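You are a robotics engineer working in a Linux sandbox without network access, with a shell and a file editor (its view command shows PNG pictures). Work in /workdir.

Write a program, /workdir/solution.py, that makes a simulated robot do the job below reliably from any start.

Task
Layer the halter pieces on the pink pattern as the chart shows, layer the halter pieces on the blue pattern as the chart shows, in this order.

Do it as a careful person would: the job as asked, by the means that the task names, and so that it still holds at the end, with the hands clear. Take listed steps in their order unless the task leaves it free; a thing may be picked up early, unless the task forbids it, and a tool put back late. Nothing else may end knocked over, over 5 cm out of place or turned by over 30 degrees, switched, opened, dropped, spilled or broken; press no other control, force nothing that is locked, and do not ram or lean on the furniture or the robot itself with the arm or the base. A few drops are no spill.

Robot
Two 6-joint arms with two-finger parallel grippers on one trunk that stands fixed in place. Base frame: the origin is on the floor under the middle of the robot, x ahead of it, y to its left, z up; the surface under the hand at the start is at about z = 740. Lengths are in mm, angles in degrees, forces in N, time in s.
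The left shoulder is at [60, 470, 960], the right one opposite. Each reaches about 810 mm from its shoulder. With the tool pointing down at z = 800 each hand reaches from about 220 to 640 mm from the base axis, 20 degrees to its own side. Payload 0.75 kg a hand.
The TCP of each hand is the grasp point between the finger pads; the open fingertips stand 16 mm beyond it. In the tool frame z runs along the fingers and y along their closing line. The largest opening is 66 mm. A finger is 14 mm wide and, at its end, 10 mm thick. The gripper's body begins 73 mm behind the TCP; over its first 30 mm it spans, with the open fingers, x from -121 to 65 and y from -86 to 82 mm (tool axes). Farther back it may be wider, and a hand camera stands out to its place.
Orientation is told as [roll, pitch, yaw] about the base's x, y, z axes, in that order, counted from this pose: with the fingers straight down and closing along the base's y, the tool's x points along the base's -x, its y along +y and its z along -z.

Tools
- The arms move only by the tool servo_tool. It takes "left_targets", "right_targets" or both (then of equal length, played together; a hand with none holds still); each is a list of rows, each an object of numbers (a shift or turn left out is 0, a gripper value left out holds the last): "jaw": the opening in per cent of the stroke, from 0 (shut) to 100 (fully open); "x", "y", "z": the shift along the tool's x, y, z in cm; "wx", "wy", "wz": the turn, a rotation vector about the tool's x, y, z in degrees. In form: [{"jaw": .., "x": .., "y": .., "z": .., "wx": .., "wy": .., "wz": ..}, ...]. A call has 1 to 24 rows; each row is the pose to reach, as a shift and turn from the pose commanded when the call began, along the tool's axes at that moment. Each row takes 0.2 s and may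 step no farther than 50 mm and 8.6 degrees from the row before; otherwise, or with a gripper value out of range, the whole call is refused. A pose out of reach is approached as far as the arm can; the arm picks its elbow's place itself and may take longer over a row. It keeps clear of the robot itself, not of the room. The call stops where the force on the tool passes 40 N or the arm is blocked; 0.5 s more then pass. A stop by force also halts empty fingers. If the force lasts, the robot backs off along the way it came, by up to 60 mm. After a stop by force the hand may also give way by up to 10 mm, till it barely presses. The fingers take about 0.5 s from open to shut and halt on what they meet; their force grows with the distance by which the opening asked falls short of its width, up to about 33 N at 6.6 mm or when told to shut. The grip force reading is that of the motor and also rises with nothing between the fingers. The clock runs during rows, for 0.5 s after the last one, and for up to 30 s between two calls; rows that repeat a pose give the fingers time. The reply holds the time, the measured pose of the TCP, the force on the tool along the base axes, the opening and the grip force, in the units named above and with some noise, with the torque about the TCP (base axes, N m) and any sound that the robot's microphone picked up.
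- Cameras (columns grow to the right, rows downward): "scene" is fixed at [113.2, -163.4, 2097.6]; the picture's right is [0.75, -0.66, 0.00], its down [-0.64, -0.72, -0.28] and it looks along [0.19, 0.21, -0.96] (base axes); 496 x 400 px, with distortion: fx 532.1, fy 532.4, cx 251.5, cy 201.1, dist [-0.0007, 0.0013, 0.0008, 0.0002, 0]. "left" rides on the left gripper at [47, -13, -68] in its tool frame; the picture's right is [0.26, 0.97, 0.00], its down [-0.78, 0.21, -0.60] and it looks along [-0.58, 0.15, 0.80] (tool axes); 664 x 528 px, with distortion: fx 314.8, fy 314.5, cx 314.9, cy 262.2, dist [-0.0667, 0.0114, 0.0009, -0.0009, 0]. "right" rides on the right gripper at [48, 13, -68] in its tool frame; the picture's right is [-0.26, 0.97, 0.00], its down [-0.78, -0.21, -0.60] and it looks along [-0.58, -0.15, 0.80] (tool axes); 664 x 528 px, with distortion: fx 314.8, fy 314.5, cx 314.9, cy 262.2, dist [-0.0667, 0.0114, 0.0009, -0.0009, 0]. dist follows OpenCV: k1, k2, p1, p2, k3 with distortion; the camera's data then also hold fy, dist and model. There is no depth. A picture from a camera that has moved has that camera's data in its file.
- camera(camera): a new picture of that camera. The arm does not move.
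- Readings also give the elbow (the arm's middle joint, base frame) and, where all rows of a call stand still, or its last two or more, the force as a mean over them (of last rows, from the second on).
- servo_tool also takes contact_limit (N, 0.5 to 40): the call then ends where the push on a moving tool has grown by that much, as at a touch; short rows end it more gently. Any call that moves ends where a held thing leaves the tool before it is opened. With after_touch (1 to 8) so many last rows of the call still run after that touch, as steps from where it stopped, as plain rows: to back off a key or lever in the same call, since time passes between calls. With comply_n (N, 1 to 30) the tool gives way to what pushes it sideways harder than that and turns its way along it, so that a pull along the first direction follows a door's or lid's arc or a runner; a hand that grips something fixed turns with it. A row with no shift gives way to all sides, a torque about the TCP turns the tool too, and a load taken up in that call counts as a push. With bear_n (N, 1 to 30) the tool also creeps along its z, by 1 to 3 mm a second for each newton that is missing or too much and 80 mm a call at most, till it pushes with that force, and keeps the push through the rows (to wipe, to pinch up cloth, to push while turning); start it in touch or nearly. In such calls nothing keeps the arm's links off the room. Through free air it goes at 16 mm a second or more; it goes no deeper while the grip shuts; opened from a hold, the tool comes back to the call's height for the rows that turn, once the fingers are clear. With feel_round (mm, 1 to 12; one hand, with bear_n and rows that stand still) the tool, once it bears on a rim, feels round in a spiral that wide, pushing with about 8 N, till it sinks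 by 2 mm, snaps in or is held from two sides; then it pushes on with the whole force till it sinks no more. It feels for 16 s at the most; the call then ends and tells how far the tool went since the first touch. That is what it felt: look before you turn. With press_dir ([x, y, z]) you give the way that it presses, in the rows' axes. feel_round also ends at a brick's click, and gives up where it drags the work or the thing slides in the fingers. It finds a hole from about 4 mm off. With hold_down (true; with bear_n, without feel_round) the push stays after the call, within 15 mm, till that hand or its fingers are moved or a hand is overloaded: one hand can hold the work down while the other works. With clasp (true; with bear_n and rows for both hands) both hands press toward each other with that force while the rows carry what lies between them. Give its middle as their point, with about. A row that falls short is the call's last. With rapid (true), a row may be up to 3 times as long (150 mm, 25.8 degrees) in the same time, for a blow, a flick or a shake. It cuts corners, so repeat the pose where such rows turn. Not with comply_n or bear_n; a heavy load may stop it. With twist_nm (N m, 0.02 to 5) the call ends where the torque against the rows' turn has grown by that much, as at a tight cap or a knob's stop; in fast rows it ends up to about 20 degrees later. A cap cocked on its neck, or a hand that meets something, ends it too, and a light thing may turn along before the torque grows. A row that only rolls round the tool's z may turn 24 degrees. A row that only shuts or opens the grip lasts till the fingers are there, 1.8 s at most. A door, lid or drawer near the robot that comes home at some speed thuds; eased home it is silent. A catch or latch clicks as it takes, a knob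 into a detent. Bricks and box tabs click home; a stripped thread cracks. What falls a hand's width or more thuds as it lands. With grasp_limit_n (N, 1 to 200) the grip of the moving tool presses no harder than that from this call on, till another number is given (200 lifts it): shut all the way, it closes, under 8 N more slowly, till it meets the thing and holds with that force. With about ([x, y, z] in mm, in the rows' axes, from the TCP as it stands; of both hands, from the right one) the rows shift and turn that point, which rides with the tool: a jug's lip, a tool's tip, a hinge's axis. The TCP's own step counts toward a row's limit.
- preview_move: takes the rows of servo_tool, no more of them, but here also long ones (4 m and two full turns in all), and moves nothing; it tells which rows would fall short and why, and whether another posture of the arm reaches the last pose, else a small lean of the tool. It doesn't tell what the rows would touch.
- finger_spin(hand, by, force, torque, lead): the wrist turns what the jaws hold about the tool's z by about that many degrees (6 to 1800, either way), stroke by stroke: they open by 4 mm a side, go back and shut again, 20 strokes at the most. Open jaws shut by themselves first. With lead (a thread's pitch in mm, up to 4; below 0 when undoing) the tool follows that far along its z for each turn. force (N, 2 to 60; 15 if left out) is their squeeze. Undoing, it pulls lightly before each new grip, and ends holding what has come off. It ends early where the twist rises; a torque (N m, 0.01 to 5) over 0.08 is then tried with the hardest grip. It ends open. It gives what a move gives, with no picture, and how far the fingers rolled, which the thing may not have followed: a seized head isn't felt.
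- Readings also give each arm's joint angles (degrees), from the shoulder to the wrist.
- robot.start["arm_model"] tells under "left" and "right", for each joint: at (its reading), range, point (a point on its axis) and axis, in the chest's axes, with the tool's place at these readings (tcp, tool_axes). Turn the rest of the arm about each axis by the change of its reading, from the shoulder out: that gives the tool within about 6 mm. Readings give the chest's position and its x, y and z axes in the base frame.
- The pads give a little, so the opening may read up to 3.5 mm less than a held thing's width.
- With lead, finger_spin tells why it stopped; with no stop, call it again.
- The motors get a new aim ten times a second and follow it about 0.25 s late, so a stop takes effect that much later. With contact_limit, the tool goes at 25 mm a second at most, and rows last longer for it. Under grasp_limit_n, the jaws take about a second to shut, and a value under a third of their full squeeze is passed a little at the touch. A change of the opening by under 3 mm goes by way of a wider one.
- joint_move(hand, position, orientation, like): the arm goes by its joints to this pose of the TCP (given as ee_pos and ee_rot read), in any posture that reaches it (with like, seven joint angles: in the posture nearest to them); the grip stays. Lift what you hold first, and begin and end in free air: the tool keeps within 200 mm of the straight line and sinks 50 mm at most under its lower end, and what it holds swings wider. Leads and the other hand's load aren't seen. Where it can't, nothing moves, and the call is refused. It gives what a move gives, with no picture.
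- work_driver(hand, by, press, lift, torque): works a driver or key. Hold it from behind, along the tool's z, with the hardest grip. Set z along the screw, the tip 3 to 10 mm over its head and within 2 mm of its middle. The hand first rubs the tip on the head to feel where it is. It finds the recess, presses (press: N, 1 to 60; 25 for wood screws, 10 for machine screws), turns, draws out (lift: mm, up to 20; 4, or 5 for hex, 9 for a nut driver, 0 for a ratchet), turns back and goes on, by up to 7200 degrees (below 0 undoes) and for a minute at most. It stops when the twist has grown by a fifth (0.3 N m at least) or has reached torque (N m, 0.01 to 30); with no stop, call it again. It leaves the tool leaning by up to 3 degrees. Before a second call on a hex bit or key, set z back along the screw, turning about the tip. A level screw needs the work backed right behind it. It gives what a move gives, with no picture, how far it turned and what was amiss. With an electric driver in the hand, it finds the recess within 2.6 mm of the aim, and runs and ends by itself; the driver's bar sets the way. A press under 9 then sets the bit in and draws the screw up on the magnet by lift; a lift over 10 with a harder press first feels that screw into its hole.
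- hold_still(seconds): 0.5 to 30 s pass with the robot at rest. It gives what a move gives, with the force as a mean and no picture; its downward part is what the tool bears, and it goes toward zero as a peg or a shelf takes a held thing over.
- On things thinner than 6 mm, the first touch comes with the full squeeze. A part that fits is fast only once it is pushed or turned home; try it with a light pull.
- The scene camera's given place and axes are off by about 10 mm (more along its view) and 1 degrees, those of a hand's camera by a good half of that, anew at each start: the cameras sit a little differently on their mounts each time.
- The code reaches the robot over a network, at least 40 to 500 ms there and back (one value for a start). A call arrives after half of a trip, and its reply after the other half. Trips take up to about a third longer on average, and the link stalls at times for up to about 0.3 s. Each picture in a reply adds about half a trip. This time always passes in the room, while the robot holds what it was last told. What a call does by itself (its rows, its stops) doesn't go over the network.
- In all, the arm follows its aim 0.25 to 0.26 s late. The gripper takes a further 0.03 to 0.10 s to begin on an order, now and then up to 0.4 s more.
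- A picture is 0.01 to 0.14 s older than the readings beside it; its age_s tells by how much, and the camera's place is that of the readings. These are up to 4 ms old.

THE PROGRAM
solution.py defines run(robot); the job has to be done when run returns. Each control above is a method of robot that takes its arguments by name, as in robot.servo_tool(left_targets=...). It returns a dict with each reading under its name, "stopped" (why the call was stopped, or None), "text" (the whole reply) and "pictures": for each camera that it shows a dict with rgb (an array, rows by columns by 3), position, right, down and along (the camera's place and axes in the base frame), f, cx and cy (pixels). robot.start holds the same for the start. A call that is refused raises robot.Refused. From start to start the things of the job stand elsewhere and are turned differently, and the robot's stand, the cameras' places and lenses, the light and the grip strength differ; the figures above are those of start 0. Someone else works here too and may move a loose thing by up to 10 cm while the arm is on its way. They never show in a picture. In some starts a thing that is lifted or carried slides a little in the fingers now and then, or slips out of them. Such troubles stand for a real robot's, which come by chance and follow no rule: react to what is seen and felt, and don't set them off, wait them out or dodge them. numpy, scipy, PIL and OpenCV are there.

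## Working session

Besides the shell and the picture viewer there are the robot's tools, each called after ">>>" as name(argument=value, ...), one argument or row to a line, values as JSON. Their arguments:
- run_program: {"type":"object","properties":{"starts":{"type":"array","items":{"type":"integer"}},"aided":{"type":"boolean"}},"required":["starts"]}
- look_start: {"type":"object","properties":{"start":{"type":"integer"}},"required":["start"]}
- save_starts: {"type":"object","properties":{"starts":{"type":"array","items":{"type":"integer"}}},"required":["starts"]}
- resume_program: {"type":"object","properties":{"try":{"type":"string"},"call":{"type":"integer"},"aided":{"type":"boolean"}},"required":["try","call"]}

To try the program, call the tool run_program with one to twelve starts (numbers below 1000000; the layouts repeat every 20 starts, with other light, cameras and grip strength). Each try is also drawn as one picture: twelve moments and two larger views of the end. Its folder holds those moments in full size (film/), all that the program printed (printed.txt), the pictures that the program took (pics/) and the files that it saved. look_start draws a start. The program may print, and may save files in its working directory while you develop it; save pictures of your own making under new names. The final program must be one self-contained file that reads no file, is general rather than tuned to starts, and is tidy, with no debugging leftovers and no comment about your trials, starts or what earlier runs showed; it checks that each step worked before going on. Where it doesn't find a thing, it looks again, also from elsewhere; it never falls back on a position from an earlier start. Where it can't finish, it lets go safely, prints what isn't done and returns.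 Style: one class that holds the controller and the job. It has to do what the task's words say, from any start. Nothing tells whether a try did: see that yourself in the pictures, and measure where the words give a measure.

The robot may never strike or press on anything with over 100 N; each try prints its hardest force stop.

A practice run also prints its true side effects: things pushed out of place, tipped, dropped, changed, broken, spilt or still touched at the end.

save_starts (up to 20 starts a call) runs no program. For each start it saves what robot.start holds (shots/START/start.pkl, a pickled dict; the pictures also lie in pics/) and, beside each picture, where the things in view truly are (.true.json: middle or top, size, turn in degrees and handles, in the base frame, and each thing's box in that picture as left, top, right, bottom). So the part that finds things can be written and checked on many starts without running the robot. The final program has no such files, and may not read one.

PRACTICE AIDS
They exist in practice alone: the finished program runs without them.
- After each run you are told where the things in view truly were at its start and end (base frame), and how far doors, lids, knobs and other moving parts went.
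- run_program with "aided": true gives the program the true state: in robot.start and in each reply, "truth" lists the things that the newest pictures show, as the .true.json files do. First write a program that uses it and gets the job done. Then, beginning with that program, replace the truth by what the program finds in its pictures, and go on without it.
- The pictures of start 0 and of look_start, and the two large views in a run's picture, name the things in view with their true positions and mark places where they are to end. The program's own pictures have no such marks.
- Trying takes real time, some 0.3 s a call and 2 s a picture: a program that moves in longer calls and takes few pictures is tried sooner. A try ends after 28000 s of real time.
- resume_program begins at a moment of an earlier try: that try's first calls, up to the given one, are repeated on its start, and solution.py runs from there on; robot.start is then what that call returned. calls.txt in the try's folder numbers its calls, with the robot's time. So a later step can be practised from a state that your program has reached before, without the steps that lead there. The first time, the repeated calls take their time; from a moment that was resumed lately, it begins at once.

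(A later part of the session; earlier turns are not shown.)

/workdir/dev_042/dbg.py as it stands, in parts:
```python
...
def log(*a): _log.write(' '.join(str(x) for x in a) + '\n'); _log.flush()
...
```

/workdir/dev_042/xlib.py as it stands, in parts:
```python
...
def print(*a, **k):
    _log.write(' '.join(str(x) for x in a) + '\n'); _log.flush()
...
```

```bash
cd /workdir; cat dev/p2.py; cat dev/dbg.py; cat dev/e40.py; cat dev/sum.sh
```

```text
    # ---------------------------------------------------------------- seeing

    def view_of(self, arm, picture, place, axes):
        """A picture with its camera's pose and its tones."""
        rgb, mat = picture["rgb"].astype(np.float32), self.mat_mask(picture["rgb"])
        if mat.sum() > 3000:
            arm.mat = np.median(rgb[mat], axis=0)
        red, green, blue = cv2.split(np.log((cv2.GaussianBlur(rgb, (0, 0), 0.7) + 5) / (arm.mat + 5)).astype(np.float32))
        ripple = np.abs(red + green - cv2.GaussianBlur(red + green, (0, 0), 4)) / 2
        speckle = cv2.medianBlur(np.minimum(ripple * 2000, 60).astype(np.uint8), 15).astype(np.float32) / 2000
        return SimpleNamespace(arm=arm, picture=picture, place=place, axes=axes, opening=arm.jaw,
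                               tones=cv2.merge([red - green, blue - green, green, speckle]))

    @staticmethod
    def pixels_of(view, points):
        """Where points lie in a view, and whether they are in it and clear of the fingers."""
        arm, pixels = view.arm, project(view.picture, view.place, view.axes, points)
        clear = ((pixels > 2) & (pixels < np.array(view.tones.shape[1::-1]) - 3)).all(-1)
        sight = unit((points - view.place) @ view.axes @ arm.mount_axes.T)
        for side in ([1, 1, 1], [1, -1, 1]):
            edges = (FINGER_EDGES + [0, view.opening / 2, 0]) * side + TIP - arm.mount - arm.expected[21:]
            walls = unit(np.cross(edges[:, 0], edges[:, 1]))
            walls *= np.sign(walls @ edges.mean((0, 1)))[:, None]
            clear &= (sight @ walls.T).min(-1) < -0.025
        return pixels, clear

    def from_above(self, view):
        """The tone that a view shows in each cell of the plan, and how steeply it sees the cell."""
        points = raised(self.cells, MAT_Z + 2)
        pixels, clear = self.pixels_of(view, points)
        tones = sample(cv2.GaussianBlur(view.tones, (0, 0), 1.5), pixels)
        distance = np.linalg.norm((tones[..., None, :] - list(TONES.values())) / TONE_SPREAD, axis=-1)
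        return distance.argmin(-1), clear * unit(view.place - points)[..., 2]

    def draw_plan(self, view, anew=True):
        """Enters a view where it is the steepest; anew, also wherever it is steep enough."""
        tones, worth = self.from_above(view)
        better = worth > np.clip(self.plan_worth, 0.45, 0.72 if anew else 1.0)
        self.plan[better], self.plan_worth[better] = tones[better], worth[better]

    def shows(self, *tones):
        return np.isin(self.plan, [list(TONES).index(tone) for tone in tones])

    def things(self, kind):
        """The things of a kind in the plan, with their middles and their main faces."""
        whole = cv2.contourArea(OUTLINE.astype(np.float32)) * (SIZES[kind] / PLAN_CELL) ** 2
        labels = ndimage.label(ndimage.binary_opening(self.shows(*FACES[kind]), iterations=2))[0]
        ground, found = self.shows("mat", "plain", *PATTERNS), []
        for label in np.nonzero(np.bincount(labels.ravel())[1:] > 0.25 * whole)[0] + 1:
            blob = ndimage.binary_fill_holes(labels == label)
            ring = ndimage.binary_dilation(blob, iterations=8) & ~ndimage.binary_dilation(blob, iterations=3)
            if blob.sum() < 1.7 * whole and ground[ring].mean() > 0.5:
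                face = max(FACES[kind], key=lambda tone: self.shows(tone)[blob].sum())
                found.append(SimpleNamespace(kind=kind, face=face, blob=blob, middle=self.cells[blob].mean(0),
                                             share=blob.sum() / whole))
        return found

    def loose(self, kind):
        """The things of a kind that are not yet part of a stack, the most complete first."""
        taken = [stack.pose[:2] for stack in self.stacks.values() if kind in LAYERS[:stack.layers]]
        free = [thing for thing in self.things(kind) if all(np.linalg.norm(thing.middle - at) > 60 for at in taken)]
        return sorted(free, key=lambda thing: abs(np.log(thing.share)))

    def fit_outline(self, view, face, size, pose, height, spans=(8, 4, 2.5, 2, 2), part=(CENTROID, np.inf)):
        """Draws an outline onto the edges of a face's colour near it, using the part within a radius of a point.

        height gives the heights of points of the rim. Returns the pose, the share of the visible rim that fits,
        and the share of it that has the face's colour just inside.
        """
        points, normals = rim(OUTLINE * size, 150)
        used = np.linalg.norm(points - part[0], axis=1) < part[1]
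        points, normals, pose = points[used], normals[used], np.array(pose, float)
        for span in spans:
            at, out, t = placed(points, pose), turned(normals, pose[2]), np.arange(-span - 2, span + 2.01, 0.25)
            probes = raised(at[:, None] + t[:, None] * out[:, None], np.reshape(height(at, out), (-1, 1)))
            pixels, clear = self.pixels_of(view, probes)
            tones = (sample(view.tones, pixels)[..., :3] - TONES[face][:3]) / (1.6 * TONE_SPREAD[:3])
            likeness = np.exp(-0.5 * (tones ** 2).sum(-1))
            change = np.linalg.norm((tones[:, 12:-4] - tones[:, 4:-12]) * [1, 1, 2], axis=2)
            score = np.sqrt(change) * likeness[:, :-16] * np.clip(1.3 - likeness[:, 16:] / (likeness[:, :-16] + 0.01), 0, 1)
            near = score > 0.6 * score.max(1, keepdims=True)
            miss = t[8:-8][(change * near).argmax(1)]
            visible, strength = clear.all(1), np.clip(score.max(1) / 0.3, 0, 1)
            weight = visible * strength / (1 + (2 * miss / span) ** 2) ** 2
            lever = at - pose[:2]
            jacobian = np.column_stack([out, lever[:, 0] * out[:, 1] - lever[:, 1] * out[:, 0]])
            pose += np.linalg.solve(jacobian.T * weight @ jacobian + np.diag([0.1, 0.1, 300]), jacobian.T * weight @ miss)
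        count = max(visible.sum(), len(points) / 2)
        return SimpleNamespace(pose=pose, fit=np.exp(-0.5 * (miss[visible & (strength > 0.5)] / 1.2) ** 2).sum() / count,
                               filled=(likeness[visible, 0] > 0.2).sum() / count)

    @staticmethod
    def rim_height(view):
        """Where its side faces the camera, a pattern's colour ends at the mat."""
        return lambda at, out: np.where(((view.place[:2] - at) * out).sum(1) > 0, MAT_Z + 1, PATTERN_Z)

    def rough_poses(self, thing):
        """Three poses, one for each corner as the apex, that put the most of a thing's border on its outline."""
        points, normals = rim(OUTLINE * SIZES[thing.kind], 60)
        shifts = thing.middle + np.stack(np.meshgrid(*[np.arange(-42, 43, 3.0)] * 2), -1).reshape(-1, 2)
        shape, found = ndimage.gaussian_filter(thing.blob.astype(np.float32), 1.5), []
        for angle in np.radians(np.arange(0, 360, 5)):
            probes = shifts[:, None] + turned(np.vstack([points - 4 * normals, points + 4 * normals]), angle)
            values = sample(shape, ((probes - PLAN_CORNER) / PLAN_CELL)[..., ::-1])
            scores = values[:, :60].sum(1) - 1.5 * values[:, 60:].sum(1)
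            found.append(np.r_[shifts[scores.argmax()], angle, scores.max()])
        found = np.roll(found, 12 - np.argmax(found, axis=0)[3], axis=0).reshape(3, 24, 4)
        return found[range(3), found[..., 3].argmax(1), :3]

    def fit_thing(self, view, thing, heading, z=MAT_Z + CLOTH_THICKNESS):
        """Gives a thing its pose. Its three corners are much alike; the one toward heading is the likeliest apex."""
        size, height = SIZES[thing.kind], self.rim_height(view) if thing.kind in PATTERNS else lambda *_: z
        fits = [self.fit_outline(view, thing.face, size, pose, height) for pose in self.rough_poses(thing)]
        best = max(fits, key=lambda found: found.fit + 0.06 * np.cos(found.pose[2] - heading))
        thing.pose, thing.fit = np.r_[best.pose[:2], wrap(best.pose[2])], best.fit
        return thing

    def flap(self, piece):
        """The corner of a piece that lies folded over on top of it, if any. On the gold it shows the other face."""
        spots = placed(TIPS[:, None] + np.arange(70)[:, None] * unit(CENTROID - TIPS[:, None]), piece.pose)
        inside = sample(piece.blob.astype(np.float32), ((spots - PLAN_CORNER) / PLAN_CELL)[..., ::-1]) > 0.5
        missing = (inside.cumsum(1) == 0).sum(1)
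        if piece.kind == "gold":
            reverse = ndimage.binary_opening(piece.blob & self.shows(*set(FACES["gold"]) - {piece.face}))
            folded = reverse.sum() * PLAN_CELL ** 2 > 60
        else:
            folded = piece.kind != "cup" and piece.corners[0].fit < 0.5
        return missing.argmax() if folded and piece.fit < 0.7 and missing.max() > 20 else None

    def fit_held(self, view, face, stack, guess, lift):
        """Fits a piece that lies on a stack but for its apex, which is held up by lift."""
        border, normals = rim(OUTLINE * SIZES[stack.colour], 60)

        def height(at, _):
            beyond = ((within(at, stack.pose)[:, None] - border) * normals).sum(2).max(1)
            station = np.linalg.norm(at - placed(APEX, guess), axis=1)
            lying = np.interp(beyond, [5, 35], [self.top_of(stack), MAT_Z]) + CLOTH_THICKNESS
            return lying + lift * np.clip(1 - station / 70, 0, 1) ** 2

        return self.fit_outline(view, face, 1.0, guess, height, (12, 6, 3, 2, 2), (-APEX, 123 if lift < 15 else 107))

    def find_corners(self, view, face, pose, z):
        """Fits each of the three corners of a piece near a pose by itself; None if there is no such piece."""
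        span = np.arange(-125.0, 126)
        cells = placed(CENTROID, pose) + np.stack(np.meshgrid(span, span, indexing="ij"), -1)
        pixels, clear = self.pixels_of(view, raised(cells, z))
        colours = np.array(list(TONES.values()))[:, :3]
        distance = np.linalg.norm((sample(view.tones, pixels)[..., None, :3] - colours) / TONE_SPREAD[:3], axis=-1)
        labels = ndimage.label(ndimage.binary_opening(clear & (distance.argmin(-1) == list(TONES).index(face))))[0]
        cloth = cells[labels == np.bincount(labels[85:-85, 85:-85].ravel(), minlength=2)[1:].argmax() + 1]
        if len(cloth) < 3000:
            return None
        corners = []
        for tip, corner in zip(TIPS, CORNERS):
            reach = within(cloth, joined(pose, corner))[:, 0]
            end = cloth[reach > reach.max() - 2].mean(0) + turned([2, 0], pose[2] + corner[2])
            guesses = [np.r_[end - turned(tip, heading), heading] for heading in pose[2] + np.radians([0, 18, -18])]
            found = max((self.fit_outline(view, face, 1.0, guess, lambda *_: z, (6, 4, 2.5, 2), (tip, 50))
                         for guess in guesses), key=lambda fitted: fitted.fit)
            corners.append(SimpleNamespace(pose=found.pose if found.fit > 0.5 else guesses[0], fit=found.fit))
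        return corners

    @staticmethod
    def top_of(stack):
        return PATTERN_Z + CLOTH_THICKNESS * stack.layers if stack else MAT_Z

    def look_at(self, arm, point, yaw=0.0):
        """A view with the point just below the open fingertips, entered in the plan."""
        self.park(self.other(arm))
        sight = arm.mount - TIP + 250 * unit(TIP + [14, 0, 0] - arm.mount)
        yaw, pitch, place = self.wound(arm, point, yaw), np.radians(10), raised(point, 910)
        for _ in range(4):
            place = (place + raised(point, MAT_Z) - self.leaned(arm, place, yaw, pitch) @ sight) / 2
        self.cross(arm, np.r_[place, yaw, pitch], jaw=STROKE, rest=2)
        view = self.look(arm)
        self.draw_plan(view)
        return view

    def wound(self, arm, point, yaw):
        """The same yaw, wound to where the wrist can reach it."""
        bearing = self.outward(arm, point)[1]
        return bearing + np.clip(wrap(yaw - bearing), -WRIST_TURN, WRIST_TURN)

    def nearest_arm(self, *points):
        return min(self.arms.values(), key=lambda arm: max(self.outward(arm, point)[0] for point in points))

    def locate(self, kind, near, heading=0.0, arm=None):
        """Looks closely at the thing of a kind that was last seen near a point, and follows it if it has moved."""
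        for attempt in range(4):
            view = self.look_at(arm or self.nearest_arm(near), near, yaw=[0.0, 0.0, 0.6, -0.6][attempt])
            found = [thing for thing in self.loose(kind) if np.linalg.norm(thing.middle - near) < 140]
            if not found:
                continue
            thing = min(found, key=lambda thing: np.linalg.norm(thing.middle - near))
            centred, near = np.linalg.norm(thing.middle - near) < 25, thing.middle
            self.fit_thing(view, thing, heading)
            if centred and (thing.fit > 0.6 or attempt > 1):
                rumpled = thing.fit < 0.7 and SIZES[kind] == 1
                z = self.top_of(self.stack_under(near)) + CLOTH_THICKNESS
                thing.corners = rumpled and self.find_corners(view, thing.face, thing.pose, z) or [thing] * 3
                return thing
        raise GiveUp(f"the {kind} piece is not where it was")

    # ---------------------------------------------------------------- getting ready

    def prepare(self, arm):
        """Finds the fingertips in the hand's picture, and the arm's errors from three views of the grid."""
        x, y, turn = 380.0, 210.0 * arm.side, -arm.side * np.radians(70)
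        self.travel(arm, [x, y, 900], rest=2)
        picture = self.take_picture(arm)
        self.find_fingertips(arm, picture, STROKE)
        self.register(arm, picture)
        for stop in ([x, y, 835, turn], [x + 40, y - 70 * arm.side, 850, turn / 3.5, np.radians(-15)]):
            self.travel(arm, stop, rest=2)
            self.look(arm)

    def join_frames(self, view):
        """Both arms must count the grid's lines alike: shifts an arm's frame to where its view agrees with the plan."""
        tones, worth = self.from_above(view)
        both, arm = (worth > 0.65) & (self.plan_worth > 0.65), view.arm
        shifts = [GRID * [i, k] for i in (0, -1, 1) for k in (0, -1, 1)]
        shift = max(shifts, key=lambda way: (np.roll(tones, np.rint(way / PLAN_CELL).astype(int), (0, 1)) == self.plan)[both].sum())
        arm.errors[15:17] += shift
        arm.expected[15:17] += shift
        arm.sightings = [(q, place + raised(shift, 0), axes) for q, place, axes in arm.sightings]
        view.place = view.place + raised(shift, 0)

    def survey(self, first=False):
        """Draws the plan afresh from views of both hands."""
        self.plan_worth[:] = 0
        for arm in self.arms.values():
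            self.park(self.other(arm))
            if first:
                self.prepare(arm)
            for count, (x, y) in enumerate(((250, 30), (430, 130), (430, 330), (250, 430), (250, 230))):
                self.cross(arm, [x, y * arm.side, 930, 0, np.radians(8)], jaw=STROKE, rest=2)
                view = self.look(arm)
                if first and count == 0:
                    self.join_frames(view)
                self.draw_plan(view, anew=False)
            if len(arm.sightings) < 3:
                raise GiveUp(f"the {arm.name} hand's camera finds no grid on the mat")



# ======== development layer
import pickle, time, traceback
np.set_printoptions(precision=1, suppress=True, linewidth=170)
_log = open('log.txt', 'w')
def log(*a): _log.write(' '.join(str(x) for x in a) + '\n'); _log.flush()
PAL = np.array([[60,120,60],[0,215,255],[0,128,128],[255,255,255],[150,190,240],[40,40,40],[200,100,255],[255,150,60],[128,0,128]], np.uint8)
class Spy:
    def __init__(s, robot): s.r = robot; s.start = robot.start; s.truth = robot.start.get('truth'); s.Refused = robot.Refused
    def camera(s, **k):
        r = s.r.camera(**k); s.truth = r.get('truth'); return r
    def __getattr__(s, n): return getattr(s.r, n)
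deg = lambda a: round(float(np.degrees(a)), 1)
LIMIT = 1300; KEEP_ON = False; CHOICES = {}
class Dbg(HalterJob):
    n = 0; cur = None; lands = 0
    def t(s): return int(s.state['time_s'])
    def keep(s, view, tag, **more):
        s.n += 1; cv2.imwrite(f'x_{s.n:03d}_{tag}_{view.arm.name}.png', view.picture['rgb'][:, :, ::-1])
        pic = {k: v for k, v in view.picture.items() if k != 'rgb'}
        pickle.dump(dict(pic=pic, place=view.place, axes=view.axes, hand=view.arm.name, shift=view.arm.expected[21:], truth=s.robot.truth, stacks={k: vars(v).copy() for k, v in s.stacks.items()}, **more), open(f'x_{s.n:03d}_{tag}_{view.arm.name}.pkl', 'wb'))
    def plan_pic(s, tag): s.n += 1; cv2.imwrite(f'p_{s.n:03d}_{tag}.png', PAL[s.plan][::-1, ::-1]); np.save(f'p_{s.n:03d}_{tag}.npy', s.plan.astype(np.int8))
    def true(s, name, near):
        ts = [x for x in s.robot.truth or [] if name in x['name']]
        return min(ts, key=lambda x: np.linalg.norm(np.array(x['centre'][:2]) - near)) if ts else None
    def send(s, arm, poses, **o):
        r = super().send(arm, poses, **o)
        if 'out of reach' in s.state['text']: log('  SHORT', s.state['text'].split('out of reach')[1].split('\n')[0][35:200])
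        if r: log('  STOP', arm.name, s.t(), r[:130], s.tip_pose(arm)[0])
        return r
    def grip(s, arm, opening, **o):
        super().grip(arm, opening, **o); s.gs = getattr(s, 'gs', 0) + bool(s.state['stopped'])
        if s.state['stopped'] and 'passed its limit at 40' not in s.state['stopped']: log('  GRIPSTOP', s.state['stopped'][:120])
    def survey(s, first=False):
        super().survey(first); s.plan_pic('survey')
        log('survey', s.t(), [len(a.sightings) for a in s.arms.values()], [a.expected[15:17] for a in s.arms.values()], ' '.join(f"{k[:4]}{len(s.loose(k))}" for k in SIZES))
    def look_at(s, *a, **k): s.cur = super().look_at(*a, **k); return s.cur
    def locate(s, kind, near, heading=0.0, arm=None):
        n0 = s.t()
        if n0 > LIMIT: raise TimeoutError
        try: t = super().locate(kind, near, heading, arm)
        finally: s.keep(s.cur, 'see' + kind)
        log(f' see {t.face} {s.cur.arm.name[0]} {t.pose[:2]} {deg(t.pose[2])} fit {t.fit:.2f} top {(s.true(kind, t.middle) or {}).get('top_z', 0):.0f} t{n0} pic {s.n}'); return t
    def pinch(s, arm, thing, *a, **k):
        s.gs = 0; s.lands = 0; s.closes = []
        try: h = super().pinch(arm, thing, *a, **k)
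        except GiveUp: log('  nopinch', *s.closes, s.state[arm.name + '_opening']); raise
        log(f"  pinch {arm.name[0]} {h.at[:1] - APEX[0]*SIZES[thing.kind]} h {h.height:.1f} pitch {deg(h.pitch)} skew {deg(wrap(h.skew, np.pi))} o {s.state[arm.name + '_opening']} lands {s.lands} stops {s.gs}", *s.closes); return h
    def close_on(s, arm, point, axes, *a):
        super().close_on(arm, point, axes, *a); s.closes.append(f"{(s.tip_pose(arm)[0][:2] - point) @ axes[:2, 0]:+.1f}/{s.state[arm.name + '_opening']}")
    def land(s, *a): s.lands += 1; super().land(*a)
    def next_tow(s, piece, stack):
        t = super().next_tow(piece, stack); s.plan_pic('lane'); tr = t.track
        log('  tow', 'home' if t.home else 'flip' if t.flip else 'shift', t.arm.name[0], 'corner', t.corner, 'facing', t.facing, 'bend', deg(tr[-1][2] - tr[0][2]), 'cost', round(t.cost), 'to', t.result[:2], deg(wrap(t.result[2]))); return t
    def choice(s, name, value):
        if not hasattr(s, 'rng'): s.rng = np.random.default_rng(int(s.robot.start['pictures']['left']['rgb'].sum()))
        vs = CHOICES.get(name, [value]); v = vs[s.rng.integers(len(vs))]; len(vs) > 1 and log('  choice', name, v); return v
    def look_down(s, arm, thing, corner, floor):
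        try: return super().look_down(arm, thing, corner, floor)
        finally:
            f = s.last; tip = SIZES[thing.kind] * TIPS[corner]; s.keep(s.lastview, 'there'); d = within(placed(tip, f.pose), joined(thing.corners[corner].pose, CORNERS[corner])) - SIZES[thing.kind] * APEX
            if np.linalg.norm(d) > 3 or f.fit < 0.8: log(f"  there {d} f {f.fit:.2f} {f.filled:.2f}")
    def unwind(s, arm): log('  UNWIND'); super().unwind(arm)
    def unroll(s, piece, corner): log('  UNROLL', corner); super().unroll(piece, corner)
    def fit_held(s, view, face, stack, guess, lift):
        f = super().fit_held(view, face, stack, guess, lift)
        a, g = within([placed(AXLE, f.pose), placed([70, 0], f.pose)], stack.pose); text = f"{a[0] + 45:.0f}/{a[1]:+.1f}/{g[1]:+.0f} f{f.fit*100:.0f},{f.filled*100:.0f}"
        if view is not s.hv: s.keep(view, 'held' + face, guess=guess, lift=lift, face=face, colour=stack.colour); s.trail.append(text); s.hv, s.hf = view, f.fit
        elif f.fit > s.hf: s.trail[-1] = text + '*'
        return f
    hv = None
    def steer(s, *a):
        s.trail = []
        try: return super().steer(*a)
        finally: log('  steer', ' | '.join(s.trail))
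    def find_stack(s, view, stack):
        p = stack.pose.copy(); s.keep(view, 'stack'); super().find_stack(view, stack); s.rimfit = s.last.fit
        if np.linalg.norm(p[:2] - stack.pose[:2]) > 1.5 or abs(p[2] - stack.pose[2]) > 0.015: log('  stack moved', stack.pose[:2] - p[:2], deg(stack.pose[2] - p[2]), f'{s.rimfit:.2f}')
    def fit_outline(s, view, face, size, *a, **k):
        s.last = super().fit_outline(view, face, size, *a, **k); s.lastview = view
        if face == 'cup' and len(a) > 3: s.keep(view, 'heldcup', z=a[1](0, 0), goal=a[0]); log(f"  cupheld {within(s.last.pose[:2], a[0])} {deg(s.last.pose[2] - a[0][2])} f {s.last.fit:.2f} {s.last.filled:.2f}")
        return s.last
    def tr(s, kind, stack):
        t = s.true(kind, stack.pose[:2]); p = s.true(stack.colour, stack.pose[:2])
        return f"true {np.array(t['centre'][:2]) - p['centre'][:2] + [17, 0]} top {'/'.join(str(round((s.true(k, stack.pose[:2]) or {}).get('top_z', 0))) for k in LAYERS[:LAYERS.index(kind) + 1])}" if t and p else ''
    def find_corners(s, view, face, pose, z):
        c = super().find_corners(view, face, pose, z)
        pts = None if c is None else (np.array([placed(t, k.pose) for t, k in zip(TIPS, c)]) - placed(TIPS, pose)).round().astype(int).tolist()
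        if not s.truing: log('  corners', pts, c and [round(float(k.fit), 2) for k in c]); return c
        whole = max(s.fit_outline(view, face, 1.0, k.pose, lambda *_: z).fit for k in c) if c else 0
        log(f"LIES {s.st.colour} {face}", pts, f"f whole {whole:.2f} {c and min(k.fit for k in c) or 0:.2f} ptp {c and deg(np.ptp([wrap(k.pose[2] - c[0].pose[2]) for k in c]))} rim {s.rimfit:.2f} {s.tr(s.kind, s.st)} pic {s.n}"); return c
    truing = False
    def stroke(s, point, way, floor):
        log('  stroke', within(point, s.st.pose), way); ok = super().stroke(point, way, floor); ok or log('  no stroke'); return ok
    def true_up(s, kind, stack):
        s.kind, s.st, s.truing = kind, stack, True; ok = super().true_up(kind, stack); s.truing = False; log('RESULT', stack.colour, kind, ok, s.t()); return ok or KEEP_ON
    def cup_sits(s, stack):
        ok = super().cup_sits(stack); f = s.last
        log(f"RESULT {stack.colour} cup {ok} {within(f.pose[:2], s.cup_place(stack))} {deg(f.pose[2] - stack.pose[2])} f {f.fit:.2f} {s.tr('cup', stack)} t{s.t()}"); return ok or KEEP_ON
    def free_hands(s):
        e = traceback.format_exc()
        if 'GiveUp' in e or 'Dropped' in e: log('TROUBLE', e.strip().split('\n')[-1][-170:])
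        super().free_hands()
def run(robot):
    try: Dbg(Spy(robot)).run()
    except Exception: log(traceback.format_exc()[-900:])


class Ex(Dbg):
    deep = False; homes = 0; flips = 0
    def pinch(s, arm, thing, station, facing=1, corner=0, leeway=np.inf):
        if s.deep: station, leeway, s.deep = 10.5, np.inf, False; log('  INJECT deep')
        return super().pinch(arm, thing, station, facing, corner, leeway)
    def turn_over(s, piece, tow):
        s.flips += 1; s.deep = s.flips == 1 and s.odd; super().turn_over(piece, tow)
    def tow(s, piece, tow):
        s.homes += tow.home
        if not tow.home or s.homes > 1 or s.odd and s.t() > 200: return super().tow(piece, tow)
        arm, track, lean = tow.arm, tow.track[::2], -tow.facing * TOW_LEAN; log('  INJECT no peel')
        s.deep = True; pitch, over = s.take_corner(piece, tow)
        s.travel(arm, *[over(pose, slack(TOW_HEIGHT), TOW_HEIGHT + 3, lean) for pose in track], step=14, rest=2)
        s.let_go(arm, opening=16, forward=0)
    def draw_in(s, arm, hold, stack, aside): log('  aside', round(aside, 1)); return super().draw_in(arm, hold, stack, aside + (17 if s.odd else -17))
    def run(s):
        s.odd = int(s.robot.start['pictures']['left']['rgb'].sum()) % 2
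        s.survey(first=True)
        for colour in PATTERNS: s.stacks[colour] = SimpleNamespace(colour=colour, pose=s.locate(colour, s.choose_pattern(colour).middle).pose, layers=0)
        s.add_layer(s.stacks['pink'])
        if s.t() < 340: s.add_layer(s.stacks['pink'])
LIMIT = 470
def run(robot):
    try: Ex(Spy(robot)).run()
    except TimeoutError: pass
    except Exception: log(traceback.format_exc()[-500:])
r=$1; shift
for s in "$@"; do echo "== $s"; grep -v "^ see \(pink\|blue\|mesh\|lining\|cup\|glitter\).*fit 0.[89]\|^survey [0-9][0-9] \|steer\|cupheld\|RESULT.* [a-z]* True [0-9]\|^  pinch . \[[^ ]*\] h [^ ]* pitch [^ ]* skew [^ ]* o [^ ]* lands . stops . [^ ]*$" runs/${r}_start$s/log.txt | sed 's/ pitch 0.0 skew -\?0.0//; s/ lands . stops .//; s/ rim [0-9.]*//; s/<run_path>.//; s/ top 0//; s/ corner//; s/ cost.*//; s/ f whole//; s/ gone  / /; s/\], \[/|/g; s/\[\[//; s/\]\]//; s/  */ /g' | cut -c1-130; done
```

```bash
cd /workdir; cat > tmp/stat.py <<'E'
import glob,re
rows=[]
for f in sorted(glob.glob('runs/03[5-9]_start*/log.txt')+glob.glob('runs/04[12]_start*/log.txt')):
    L=open(f).read().split('\n')
    for i,l in enumerate(L):
        if l.startswith('  tow home'):
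            see=next((x for x in L[i::-1] if x.startswith(' see')),'')
            p=next((x for x in L[i+1:i+6] if 'pinch' in x),''); lies=next((x for x in L[i+1:i+8] if x.startswith('LIES') or x.startswith('TROUBLE')),'')
            m=re.search(r'whole ([\d.]+) ([\d.]+) ptp (\S+)',lies)
            if not m or 'nopinch' in p: continue
            ptp=float(m.group(3)) if m.group(3)!='None' else 99
            d=re.search(r'\[\s*(\S+)\]',p); o=re.search(r' o (\S+)',p); pt=re.search(r'pitch (\S+) skew (\S+)',p)
            rows.append((ptp, f.split('/')[1], lies.split()[1], ' '.join(l.split()[2:9]), d.group(1), o.group(1), pt.groups(), ' '.join(see.split()[3:9]), m.group(1), m.group(2)))
rows.sort(reverse=True)
for r in rows[:24]: print(*r)
print(len(rows))
import numpy as np
good=[r for r in rows if r[0]<5]; bad=[r for r in rows if r[0]>=7]
for nm,g in(('good',good),('bad',bad)):
    print(nm,len(g),'depth',np.percentile([float(r[4]) for r in g],[10,50,90]),'open',np.percentile([float(r[5]) for r in g],[10,50,90]),'bend',np.percentile([float(r[3].split()[-1]) for r in g],[10,50,90]))
    import collections; print(collections.Counter((r[2],)+tuple(r[3].split()[:5]) for r in g))
E
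python tmp/stat.py; ls runs | tail -3
```

```text
25.9 042_start95 blue r corner -1 facing 1 bend -13.3 -5.9 1.3 ('0.0', '0.0') [442.7 45.9] 13.3 fit 0.98 top 0.45 0.64
20.2 042_start84 pink l corner -1 facing 1 bend -49.6 -7.3 1.3 ('0.0', '0.0') [355.1 339.9] 49.6 fit 0.97 top 0.42 0.52
17.6 041_start68 blue r corner -1 facing 1 bend -14.5 -7.5 1.6 ('0.0', '0.0') [404.8 -56.8] 14.5 fit 0.97 top 0.46 0.77
10.5 042_start82 blue l corner -1 facing 1 bend -2.0 -5.9 1.9 ('0.0', '0.0') [429. 109.3] 2.0 fit 0.96 top 0.50 0.85
9.3 042_start83 blue r corner -1 facing 1 bend -13.3 -8.4 1.4 ('0.0', '0.0') [404.5 -54.3] 13.2 fit 0.98 top 0.58 0.75
7.4 041_start70 blue r corner -1 facing 1 bend -17.9 -5.4 1.5 ('0.0', '0.0') [387.3 -48.6] 17.8 fit 0.87 top 0.49 0.75
4.5 042_start95 blue l corner -1 facing -1 bend 75.5 -6.4 1.9 ('0.0', '0.0') [572.1 284.3] -75.6 fit 0.74 top 0.60 0.54
3.3 041_start79 blue r corner -1 facing 1 bend 41.7 -7.2 1.6 ('0.0', '0.0') [462.6 5.7] -41.8 fit 0.96 top 0.79 0.94
3.0 042_start96 blue r corner -1 facing 1 bend 35.7 -5.4 1.0 ('0.0', '0.0') [459.6 -2.7] -35.8 fit 0.98 top 0.82 0.90
2.4 041_start79 pink l corner -1 facing 1 bend -70.4 -6.3 1.4 ('0.0', '0.0') [306.8 354.9] 70.5 fit 0.96 top 0.72 0.95
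2.1 042_start82 blue l corner -1 facing 1 bend -83.5 -4.8 1.5 ('0.0', '0.0') [407.4 239.7] 82.1 fit 0.82 top 0.68 0.95
2.0 042_start84 pink l corner -1 facing 1 bend -97.3 -5.7 1.2 ('0.0', '0.0') [325.3 338.6] 97.3 fit 0.91 top 0.71 0.84
1.8 042_start86 blue r corner -1 facing 1 bend -13.2 -6.7 1.3 ('0.0', '0.0') [414.7 -37.2] 13.1 fit 0.92 top 0.68 0.91
1.8 042_start85 pink l corner -1 facing 1 bend -49.1 -5.8 1.5 ('0.0', '0.0') [359. 354.3] 49.2 fit 0.95 top 0.78 0.94
1.8 041_start76 blue r corner -1 facing 1 bend 32.7 -8.3 1.7 ('0.0', '0.0') [461.3 -2.1] -32.7 fit 0.98 top 0.75 0.88
1.6 042_start92 pink l corner -1 facing 1 bend -48.3 -8.7 1.8 ('0.0', '0.0') [353.2 441.5] 48.4 fit 0.97 top 0.81 0.94
1.6 042_start87 blue l corner -1 facing 1 bend -1.3 -5.8 1.5 ('0.0', '0.0') [424.3 108.4] 1.2 fit 0.98 top 0.66 0.94
1.6 041_start75 blue r corner -1 facing 1 bend -21.3 -5.5 1.4 ('0.0', '0.0') [439.8 75.4] 21.3 fit 0.87 top 0.71 0.96
1.6 041_start63 blue r corner -1 facing 1 bend -11.9 -4.8 1.5 ('0.0', '0.0') [384.6 -55.6] 11.9 fit 0.97 top 0.70 0.94
1.5 041_start73 pink l corner -1 facing 1 bend -49.2 -6. 1.3 ('0.0', '0.0') [360.9 347.4] 49.1 fit 0.98 top 0.84 0.98
1.4 042_start99 pink l corner -1 facing 1 bend -83.5 -5.8 1.4 ('0.0', '0.0') [288. 369.3] 83.5 fit 0.96 top 0.77 0.97
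1.4 042_start85 blue r corner -1 facing 1 bend -13.5 -5.7 1.3 ('0.0', '0.0') [401.8 -53.9] 13.5 fit 0.94 top 0.75 0.97
1.4 042_start80 pink l corner -1 facing 1 bend -48.8 -5.4 1.5 ('0.0', '0.0') [408.1 496.3] 48.8 fit 0.96 top 0.75 0.96
1.3 042_start81 pink l corner -1 facing 1 bend -48.0 -7.4 1.6 ('0.0', '0.0') [358.4 347.3] 48.0 fit 0.97 top 0.70 0.94
53
good 47 depth [-7.5  -6.5  -5.36] open [1.2 1.5 1.8] bend [-80.72 -47.5   13.5 ]
Counter({('pink', 'l', 'corner', '-1', 'facing', '1'): 23, ('blue', 'r', 'corner', '-1', 'facing', '1'): 14, ('blue', 'l', 'corner', '-1', 'facing', '1'): 8, ('blue', 'l', 'corner', '-1', 'facing', '-1'): 1, ('pink', 'r', 'corner', '1', 'facing', '1'): 1})
bad 6 depth [-7.95 -6.6  -5.65] open [1.3  1.45 1.75] bend [-33.75 -13.9   -7.65]
Counter({('blue', 'r', 'corner', '-1', 'facing', '1'): 4, ('pink', 'l', 'corner', '-1', 'facing', '1'): 1, ('blue', 'l', 'corner', '-1', 'facing', '1'): 1})
042_start95
042_start96
042_start99
```

```bash
cd /workdir; python - <<'E'
exec(open('tmp/stat.py').read().split('rows.sort')[0])
for r in sorted(rows,key=lambda r:float(r[3].split()[-1])):
    if r[2]=='blue': print(r[0],r[1],r[3].replace('corner','').replace('facing',''),r[4],r[5],r[7],r[8])
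E
cat dev/top.py; ls runs/042_start95/x_*stack* runs/041_start68/x_*stack* runs/042_start83/x_*stack* runs/041_start70/x_*stack* | tr '\n' ' '; grep -h "LIES blue plain" runs/042_start95/log.txt runs/041_start68/log.txt runs/042_start83/log.txt runs/041_start70/log.txt runs/042_start82/log.txt;  grep -h "LIES pink plain" runs/042_start84/log.txt
```

```text
2.1 042_start82 l  -1  1 bend -83.5 -4.8 1.5 [407.4 239.7] 82.1 fit 0.82 top 0.68
0.9 041_start68 r  -1  1 bend -81.5 -7.4 1.2 [377. 21.9] 81.5 fit 0.92 top 0.69
0.9 042_start83 r  -1  1 bend -80.2 -6.6 1.7 [336.4 24.2] 80.1 fit 0.92 top 0.80
0.5 041_start70 r  -1  1 bend -79.5 -6. 1.8 [354.7 31.8] 79.5 fit 0.84 top 0.68
0.7 042_start82 l  -1  1 bend -67.4 -5. 1.7 [388.2 185.6] 67.4 fit 0.91 top 0.63
1.6 041_start75 r  -1  1 bend -21.3 -5.5 1.4 [439.8 75.4] 21.3 fit 0.87 top 0.71
7.4 041_start70 r  -1  1 bend -17.9 -5.4 1.5 [387.3 -48.6] 17.8 fit 0.87 top 0.49
1.1 042_start81 r  -1  1 bend -17.0 -7.3 1.4 [396.9 -64.7] 17.0 fit 0.96 top 0.65
17.6 041_start68 r  -1  1 bend -14.5 -7.5 1.6 [404.8 -56.8] 14.5 fit 0.97 top 0.46
1.4 042_start85 r  -1  1 bend -13.5 -5.7 1.3 [401.8 -53.9] 13.5 fit 0.94 top 0.75
9.3 042_start83 r  -1  1 bend -13.3 -8.4 1.4 [404.5 -54.3] 13.2 fit 0.98 top 0.58
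0.9 042_start84 r  -1  1 bend -13.3 -6.7 1.2 [408.5 -46.4] 13.2 fit 0.98 top 0.83
25.9 042_start95 r  -1  1 bend -13.3 -5.9 1.3 [442.7 45.9] 13.3 fit 0.98 top 0.45
1.8 042_start86 r  -1  1 bend -13.2 -6.7 1.3 [414.7 -37.2] 13.1 fit 0.92 top 0.68
0.5 041_start73 r  -1  1 bend -12.5 -7.5 1.7 [397.2 -37. ] 12.4 fit 0.98 0.72
1.6 041_start63 r  -1  1 bend -11.9 -4.8 1.5 [384.6 -55.6] 11.9 fit 0.97 top 0.70
0.8 041_start67 l  -1  1 bend -2.5 -6.8 1.6 [431.4 103.5] 2.4 fit 0.98 top 0.68
10.5 042_start82 l  -1  1 bend -2.0 -5.9 1.9 [429. 109.3] 2.0 fit 0.96 top 0.50
1.6 042_start87 l  -1  1 bend -1.3 -5.8 1.5 [424.3 108.4] 1.2 fit 0.98 top 0.66
1.1 042_start92 l  -1  1 bend 0.3 -6.5 1.5 [437.3 58.1] -0.4 fit 0.98 top 0.79
0.5 041_start72 l  -1  1 bend 0.5 -7.5 1.8 [425.4 66.4] -0.5 fit 0.98 top 0.74
0.4 042_start80 l  -1  1 bend 0.5 -6.7 2.1 [489.9 123.4] -0.5 fit 0.98 top 0.71
0.5 041_start60 l  -1  1 bend 0.7 -5.5 1.8 [488.2 120.5] -0.8 fit 0.95 top 0.75
1.8 041_start76 r  -1  1 bend 32.7 -8.3 1.7 [461.3 -2.1] -32.7 fit 0.98 top 0.75
3.0 042_start96 r  -1  1 bend 35.7 -5.4 1.0 [459.6 -2.7] -35.8 fit 0.98 top 0.82
0.7 042_start99 r  -1  1 bend 39.4 -6.1 1.1 [457.2 6.6] -39.4 fit 0.96 top 0.74
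3.3 041_start79 r  -1  1 bend 41.7 -7.2 1.6 [462.6 5.7] -41.8 fit 0.96 top 0.79
4.5 042_start95 l  -1  -1 bend 75.5 -6.4 1.9 [572.1 284.3] -75.6 fit 0.74 top 0.60
# top.py out cols size span files... : views from above, centred on the gold
import sys, pickle, cv2, numpy as np; sys.path[:0]=['/workdir/dev']
import final as m
out, cols, size, span = sys.argv[1], int(sys.argv[2]), int(sys.argv[3]), float(sys.argv[4]); ims=[]
for f in sys.argv[5:]:
    d=pickle.load(open(f[:-4]+'.pkl','rb')); img=cv2.imread(f[:-4]+'.png')
    ray=d['axes']@m.rays(d['pic'],[[332,264]])[0]; c=d['place']+ray*(750-d['place'][2])/ray[2]
    gs=[t for t in d['truth'] or [] if 'gold' in t['name']]
    if gs: c=np.array(min(gs,key=lambda t:np.linalg.norm(np.array(t['centre'][:2])-c[:2]))['centre'],float)
    c[2]=751; g=np.linspace(span,-span,size)
    P=c+g[:,None,None]*np.array([1.,0,0])+g[None,:,None]*np.array([0,1.,0])
    im=m.sample(img,m.project(d['pic'],d['place'],d['axes'],P)); im=(255*(im/255.)**0.8).astype(np.uint8)
    cv2.putText(im,f.split('/')[-2][4:].replace('start','s')+' '+f.split('/')[-1][2:14],(4,14),0,0.45,(0,255,255),1); ims.append(im)
while len(ims)%cols: ims.append(ims[0]*0)
cv2.imwrite(out,np.vstack([np.hstack(ims[i:i+cols]) for i in range(0,len(ims),cols)]))
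runs/041_start68/x_012_stack_left.pkl runs/041_start68/x_012_stack_left.png runs/041_start68/x_015_stack_right.pkl runs/041_start68/x_015_stack_right.png runs/041_start68/x_022_stack_left.pkl runs/041_start68/x_022_stack_left.png runs/041_start68/x_025_stack_right.pkl runs/041_start68/x_025_stack_right.png runs/041_start68/x_033_stack_left.pkl runs/041_start68/x_033_stack_left.png runs/041_start68/x_037_stack_right.pkl runs/041_start68/x_037_stack_right.png runs/041_start68/x_039_stack_left.pkl runs/041_start68/x_039_stack_left.png runs/041_start68/x_047_stack_right.pkl runs/041_start68/x_047_stack_right.png runs/041_start68/x_054_stack_right.pkl runs/041_start68/x_054_stack_right.png runs/041_start68/x_057_stack_left.pkl runs/041_start68/x_057_stack_left.png runs/041_start68/x_064_stack_right.pkl runs/041_start68/x_064_stack_right.png runs/041_start68/x_067_stack_left.pkl runs/041_start68/x_067_stack_left.png runs/041_start68/x_074_stack_right.pkl runs/041_start68/x_074_stack_right.png runs/041_start68/x_078_stack_left.pkl runs/041_start68/x_078_stack_left.png runs/041_start68/x_080_stack_right.pkl runs/041_start68/x_080_stack_right.png runs/041_start70/x_011_stack_left.pkl runs/041_start70/x_011_stack_left.png runs/041_start70/x_014_stack_right.pkl runs/041_start70/x_014_stack_right.png runs/041_start70/x_021_stack_left.pkl runs/041_start70/x_021_stack_left.png runs/041_start70/x_024_stack_right.pkl runs/041_start70/x_024_stack_right.png runs/041_start70/x_031_stack_left.pkl runs/041_start70/x_031_stack_left.png runs/041_start70/x_035_stack_right.pkl runs/041_start70/x_035_stack_right.png runs/041_start70/x_037_stack_left.pkl runs/041_start70/x_037_stack_left.png runs/041_start70/x_049_stack_right.pkl runs/041_start70/x_049_stack_right.png runs/041_start70/x_056_stack_right.pkl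 runs/041_start70/x_056_stack_right.png runs/041_start70/x_057_stack_right.pkl runs/041_start70/x_057_stack_right.png runs/041_start70/x_060_stack_left.pkl runs/041_start70/x_060_stack_left.png runs/041_start70/x_067_stack_right.pkl runs/041_start70/x_067_stack_right.png runs/041_start70/x_070_stack_left.pkl runs/041_start70/x_070_stack_left.png runs/041_start70/x_077_stack_right.pkl runs/041_start70/x_077_stack_right.png runs/041_start70/x_081_stack_left.pkl runs/041_start70/x_081_stack_left.png runs/041_start70/x_083_stack_right.pkl runs/041_start70/x_083_stack_right.png runs/042_start83/x_010_stack_left.pkl runs/042_start83/x_010_stack_left.png runs/042_start83/x_013_stack_right.pkl runs/042_start83/x_013_stack_right.png runs/042_start83/x_020_stack_left.pkl runs/042_start83/x_020_stack_left.png runs/042_start83/x_023_stack_right.pkl runs/042_start83/x_023_stack_right.png runs/042_start83/x_030_stack_left.pkl runs/042_start83/x_030_stack_left.png runs/042_start83/x_034_stack_right.pkl runs/042_start83/x_034_stack_right.png runs/042_start83/x_036_stack_left.pkl runs/042_start83/x_036_stack_left.png runs/042_start83/x_043_stack_right.pkl runs/042_start83/x_043_stack_right.png runs/042_start83/x_054_stack_right.pkl runs/042_start83/x_054_stack_right.png runs/042_start83/x_055_stack_right.pkl runs/042_start83/x_055_stack_right.png runs/042_start83/x_056_stack_right.pkl runs/042_start83/x_056_stack_right.png runs/042_start83/x_059_stack_left.pkl runs/042_start83/x_059_stack_left.png runs/042_start83/x_066_stack_right.pkl runs/042_start83/x_066_stack_right.png runs/042_start83/x_069_stack_left.pkl runs/042_start83/x_069_stack_left.png runs/042_start83/x_076_stack_right.pkl runs/042_start83/x_076_stack_right.png runs/042_start83/x_080_stack_left.pkl runs/042_start83/x_080_stack_left.png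 runs/042_start83/x_082_stack_right.pkl runs/042_start83/x_082_stack_right.png runs/042_start95/x_010_stack_left.pkl runs/042_start95/x_010_stack_left.png runs/042_start95/x_013_stack_right.pkl runs/042_start95/x_013_stack_right.png runs/042_start95/x_020_stack_left.pkl runs/042_start95/x_020_stack_left.png runs/042_start95/x_023_stack_right.pkl runs/042_start95/x_023_stack_right.png runs/042_start95/x_030_stack_left.pkl runs/042_start95/x_030_stack_left.png runs/042_start95/x_034_stack_right.pkl runs/042_start95/x_034_stack_right.png runs/042_start95/x_036_stack_left.pkl runs/042_start95/x_036_stack_left.png runs/042_start95/x_043_stack_right.pkl runs/042_start95/x_043_stack_right.png runs/042_start95/x_066_stack_right.pkl runs/042_start95/x_066_stack_right.png LIES blue plain [[-8, -2], [4, 4], [19, 11]] f whole 0.45 0.64 ptp 25.9 rim 0.69  pic 43
LIES blue plain [[-4, 17], [-11, -5], [10, 2]] f whole 0.60 0.54 ptp 4.5 rim 0.65  pic 66
LIES blue plain [[-1, 1], [6, -1], [22, 5]] f whole 0.46 0.77 ptp 17.6 rim 0.64  pic 47
LIES blue plain [[1, 5], [2, 0], [5, 4]] f whole 0.69 0.96 ptp 0.9 rim 0.67  pic 54
LIES blue plain [[-1, -1], [4, 2], [9, 5]] f whole 0.58 0.75 ptp 9.3 rim 0.69  pic 43
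LIES blue plain [[15, -2], [15, -3], [18, -1]] f whole 0.80 0.96 ptp 0.9 rim 0.40  pic 54
LIES blue plain [[3, -9], [9, -3], [2, 0]] f whole 0.78 0.95 ptp 0.8 rim 0.66  pic 55
LIES blue plain [[-2, -4], [1, -3], [0, 0]] f whole 0.72 0.95 ptp 0.3 rim 0.68  pic 56
LIES blue plain [[-6, 15], [-13, -4], [0, 13]] f whole 0.49 0.75 ptp 7.4 rim 0.72  pic 49
LIES blue plain [[2, -13], [12, -2], [-1, 2]] f whole 0.68 0.90 ptp 0.5 rim 0.70  pic 56
LIES blue plain [[-6, -5], [0, -3], [-4, 1]] f whole 0.61 0.91 ptp 0.2 rim 0.73  pic 57
LIES blue plain [[-1, -4], [3, -4], [-3, 10]] f whole 0.50 0.85 ptp 10.5 rim 0.77  pic 44
LIES blue plain [[34, 7], [34, -1], [43, 3]] f whole 0.63 0.91 ptp 0.7 rim 0.37  pic 56
LIES blue plain [[-4, 3], [-5, -4], [4, -1]] f whole 0.68 0.95 ptp 2.1 rim 0.85  pic 63
LIES pink plain [[-2, -3], [2, -6], [-2, 31]] f whole 0.42 0.52 ptp 20.2 rim 0.76  pic 10
LIES pink plain [[4, -7], [7, -4], [6, 0]] f whole 0.71 0.84 ptp 2.0 rim 0.67  pic 17
```

```bash
cd /workdir; python dev/top.py tmp/a.png 3 440 130 runs/042_start95/x_043_stack_right.png runs/041_start68/x_047_stack_right.png runs/042_start83/x_043_stack_right.png runs/041_start70/x_049_stack_right.png runs/042_start82/x_044_stack_*.png runs/042_start84/x_010_stack_left.png; ls runs/042_start95/ | head -20; sed -n 1,5p runs/042_start95/calls.txt
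```

```text
calls.txt
film
film.png
log.txt
p_001_survey.npy
p_001_survey.png
p_005_lane.npy
p_005_lane.png
p_008_lane.npy
p_008_lane.png
p_038_lane.npy
p_038_lane.png
p_041_lane.npy
p_041_lane.png
p_045_lane.npy
p_045_lane.png
p_048_lane.npy
p_048_lane.png
p_050_survey.npy
p_050_survey.png
1 2.3 s servo_tool
2 4.4 s servo_tool
3 4.5 s camera
4 9.8 s servo_tool
5 9.9 s camera
```

View /workdir/tmp/a.png

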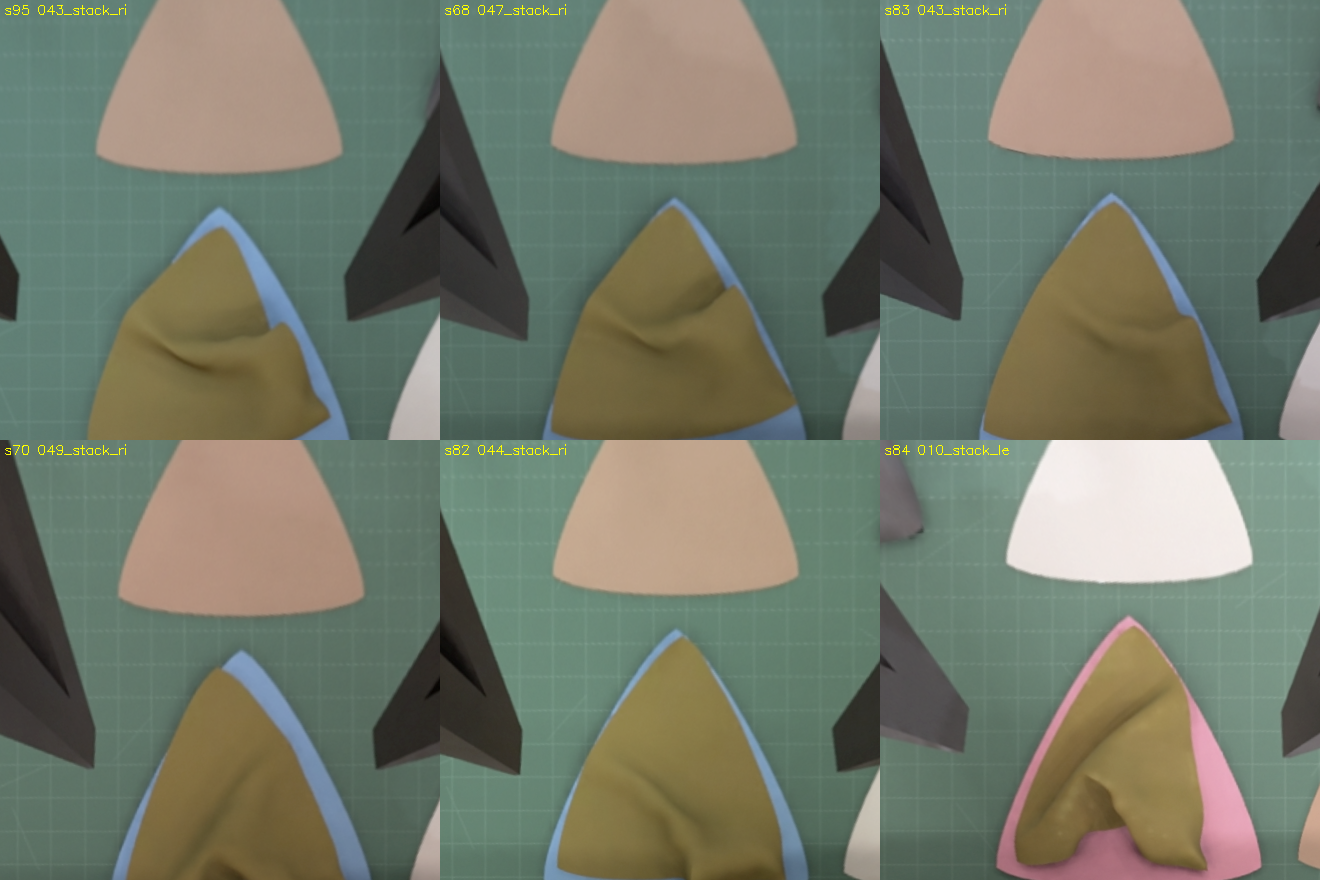

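```bash
cd /workdir; ls -t dev/*.py | head -40 | tr '\n' ' '; grep -n "CHOICES\|^VAR\|choice(" dev/e*.py | cut -c1-260 | tail -40
```

```text
dev/final.py dev/p3.py dev/p2.py dev/p1.py dev/dbg.py dev/e40.py dev/r.py dev/res.py dev/ends.py dev/e36.py dev/e34.py dev/top.py dev/e26.py dev/ed.py dev/aim.py dev/fake.py dev/p1_v2.py dev/p2_v2.py dev/p3_v2.py dev/e25.py dev/e24.py dev/e23.py dev/e22.py dev/e21.py dev/e20.py dev/e19.py dev/p3_old.py dev/e18.py dev/wlib.py dev/e17.py dev/e16.py dev/ylib.py dev/e15.py dev/e14.py dev/tab.py dev/e13.py dev/xlib.py dev/e12.py dev/e11.py dev/e10.py dev/e11.py:8:            sg = -np.sign(u[0]); st = rng.choice([3, 6]); cock = rng.choice([0, 20]); lift = rng.choice(list('ABC'))
dev/e14.py:90:            h = rng.choice([14, 40]); print('final h', h)
dev/e14.py:94:            h = rng.choice([20, 50]); print('shift h', h)
dev/e16.py:12:                t0 = rng.choice([0, -30]); N = rng.choice([45, 70])
dev/e16.py:25:                s.snap(eye.name, name + 'b'); R = tool_axes(0, D(t0 + 30 if t0 < -10 else rng.choice([0, 30]))); out += f' | slab N {np.degrees(pitch(R)) - t0:.0f}'
dev/e17.py:33:                    side = rng.choice([-12, 0, 12])
dev/e19.py:4:    def choice(s, name, value):
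dev/e19.py:5:        v = s.rng.choice({'height': [20, 30, 30, 40, 50], 'lean': [0, 0, 0.25] if s.stacks['pink'].pose[0] > 290 else [0], 'lay': [18, 28]}[name]); log('  choice', name, v); return float(v)
dev/e20.py:6:    def choice(s, name, value): return {'lay': 14.0}.get(name, value)
dev/e21.py:6:    def choice(s, name, value): return {'height': 36.0}.get(name, value)
dev/e22.py:6:    def choice(s, name, value):
dev/e23.py:6:    def choice(s, name, value): return {'height': 36.0}.get(name, value)
dev/e26.py:17:CHOICES = dict(height=[42., 56.], depth=[120, 145]); LIMIT = 480
dev/e34.py:21:        CHOICES.update(lean=[0.0], sweep=[0], low=[7, 11])
dev/e34.py:28:        CHOICES.update(lean=[1], sweep=[1], pitch=[0, 1]); s.force = True
dev/e36.py:19:        CHOICES.update(lean=[-0.8], sweep=[0], low=[10, 13])
dev/e36.py:22:        CHOICES.update(lean=[0.67])
dev/e6.py:20:        return [(int(rng.choice([24, 28, 32])), int(rng.choice([-3, 2, 8])), int(rng.choice([3, 8]))), (34, 6, 6), (42, 12, 6)]
dev/e6.py:30:        pose, g, u, R, w, tail, z = r; H = int(rng.choice([25, 40, 60])); sweep = rng.random() < 0.5; print('== peel H', H, 'sweep', sweep)
dev/e7.py:20:            w = int(rng.choice([28, 34, 40])); tail = int(rng.choice([-4, 6, 14])); hh = rng.choice([-1, 0.3, 0.8, 1.3]); to = rng.choice([0, 1.0])
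dev/e9.py:8:        for st in (rng.choice([3, 5, 7]), 8, 10):
```

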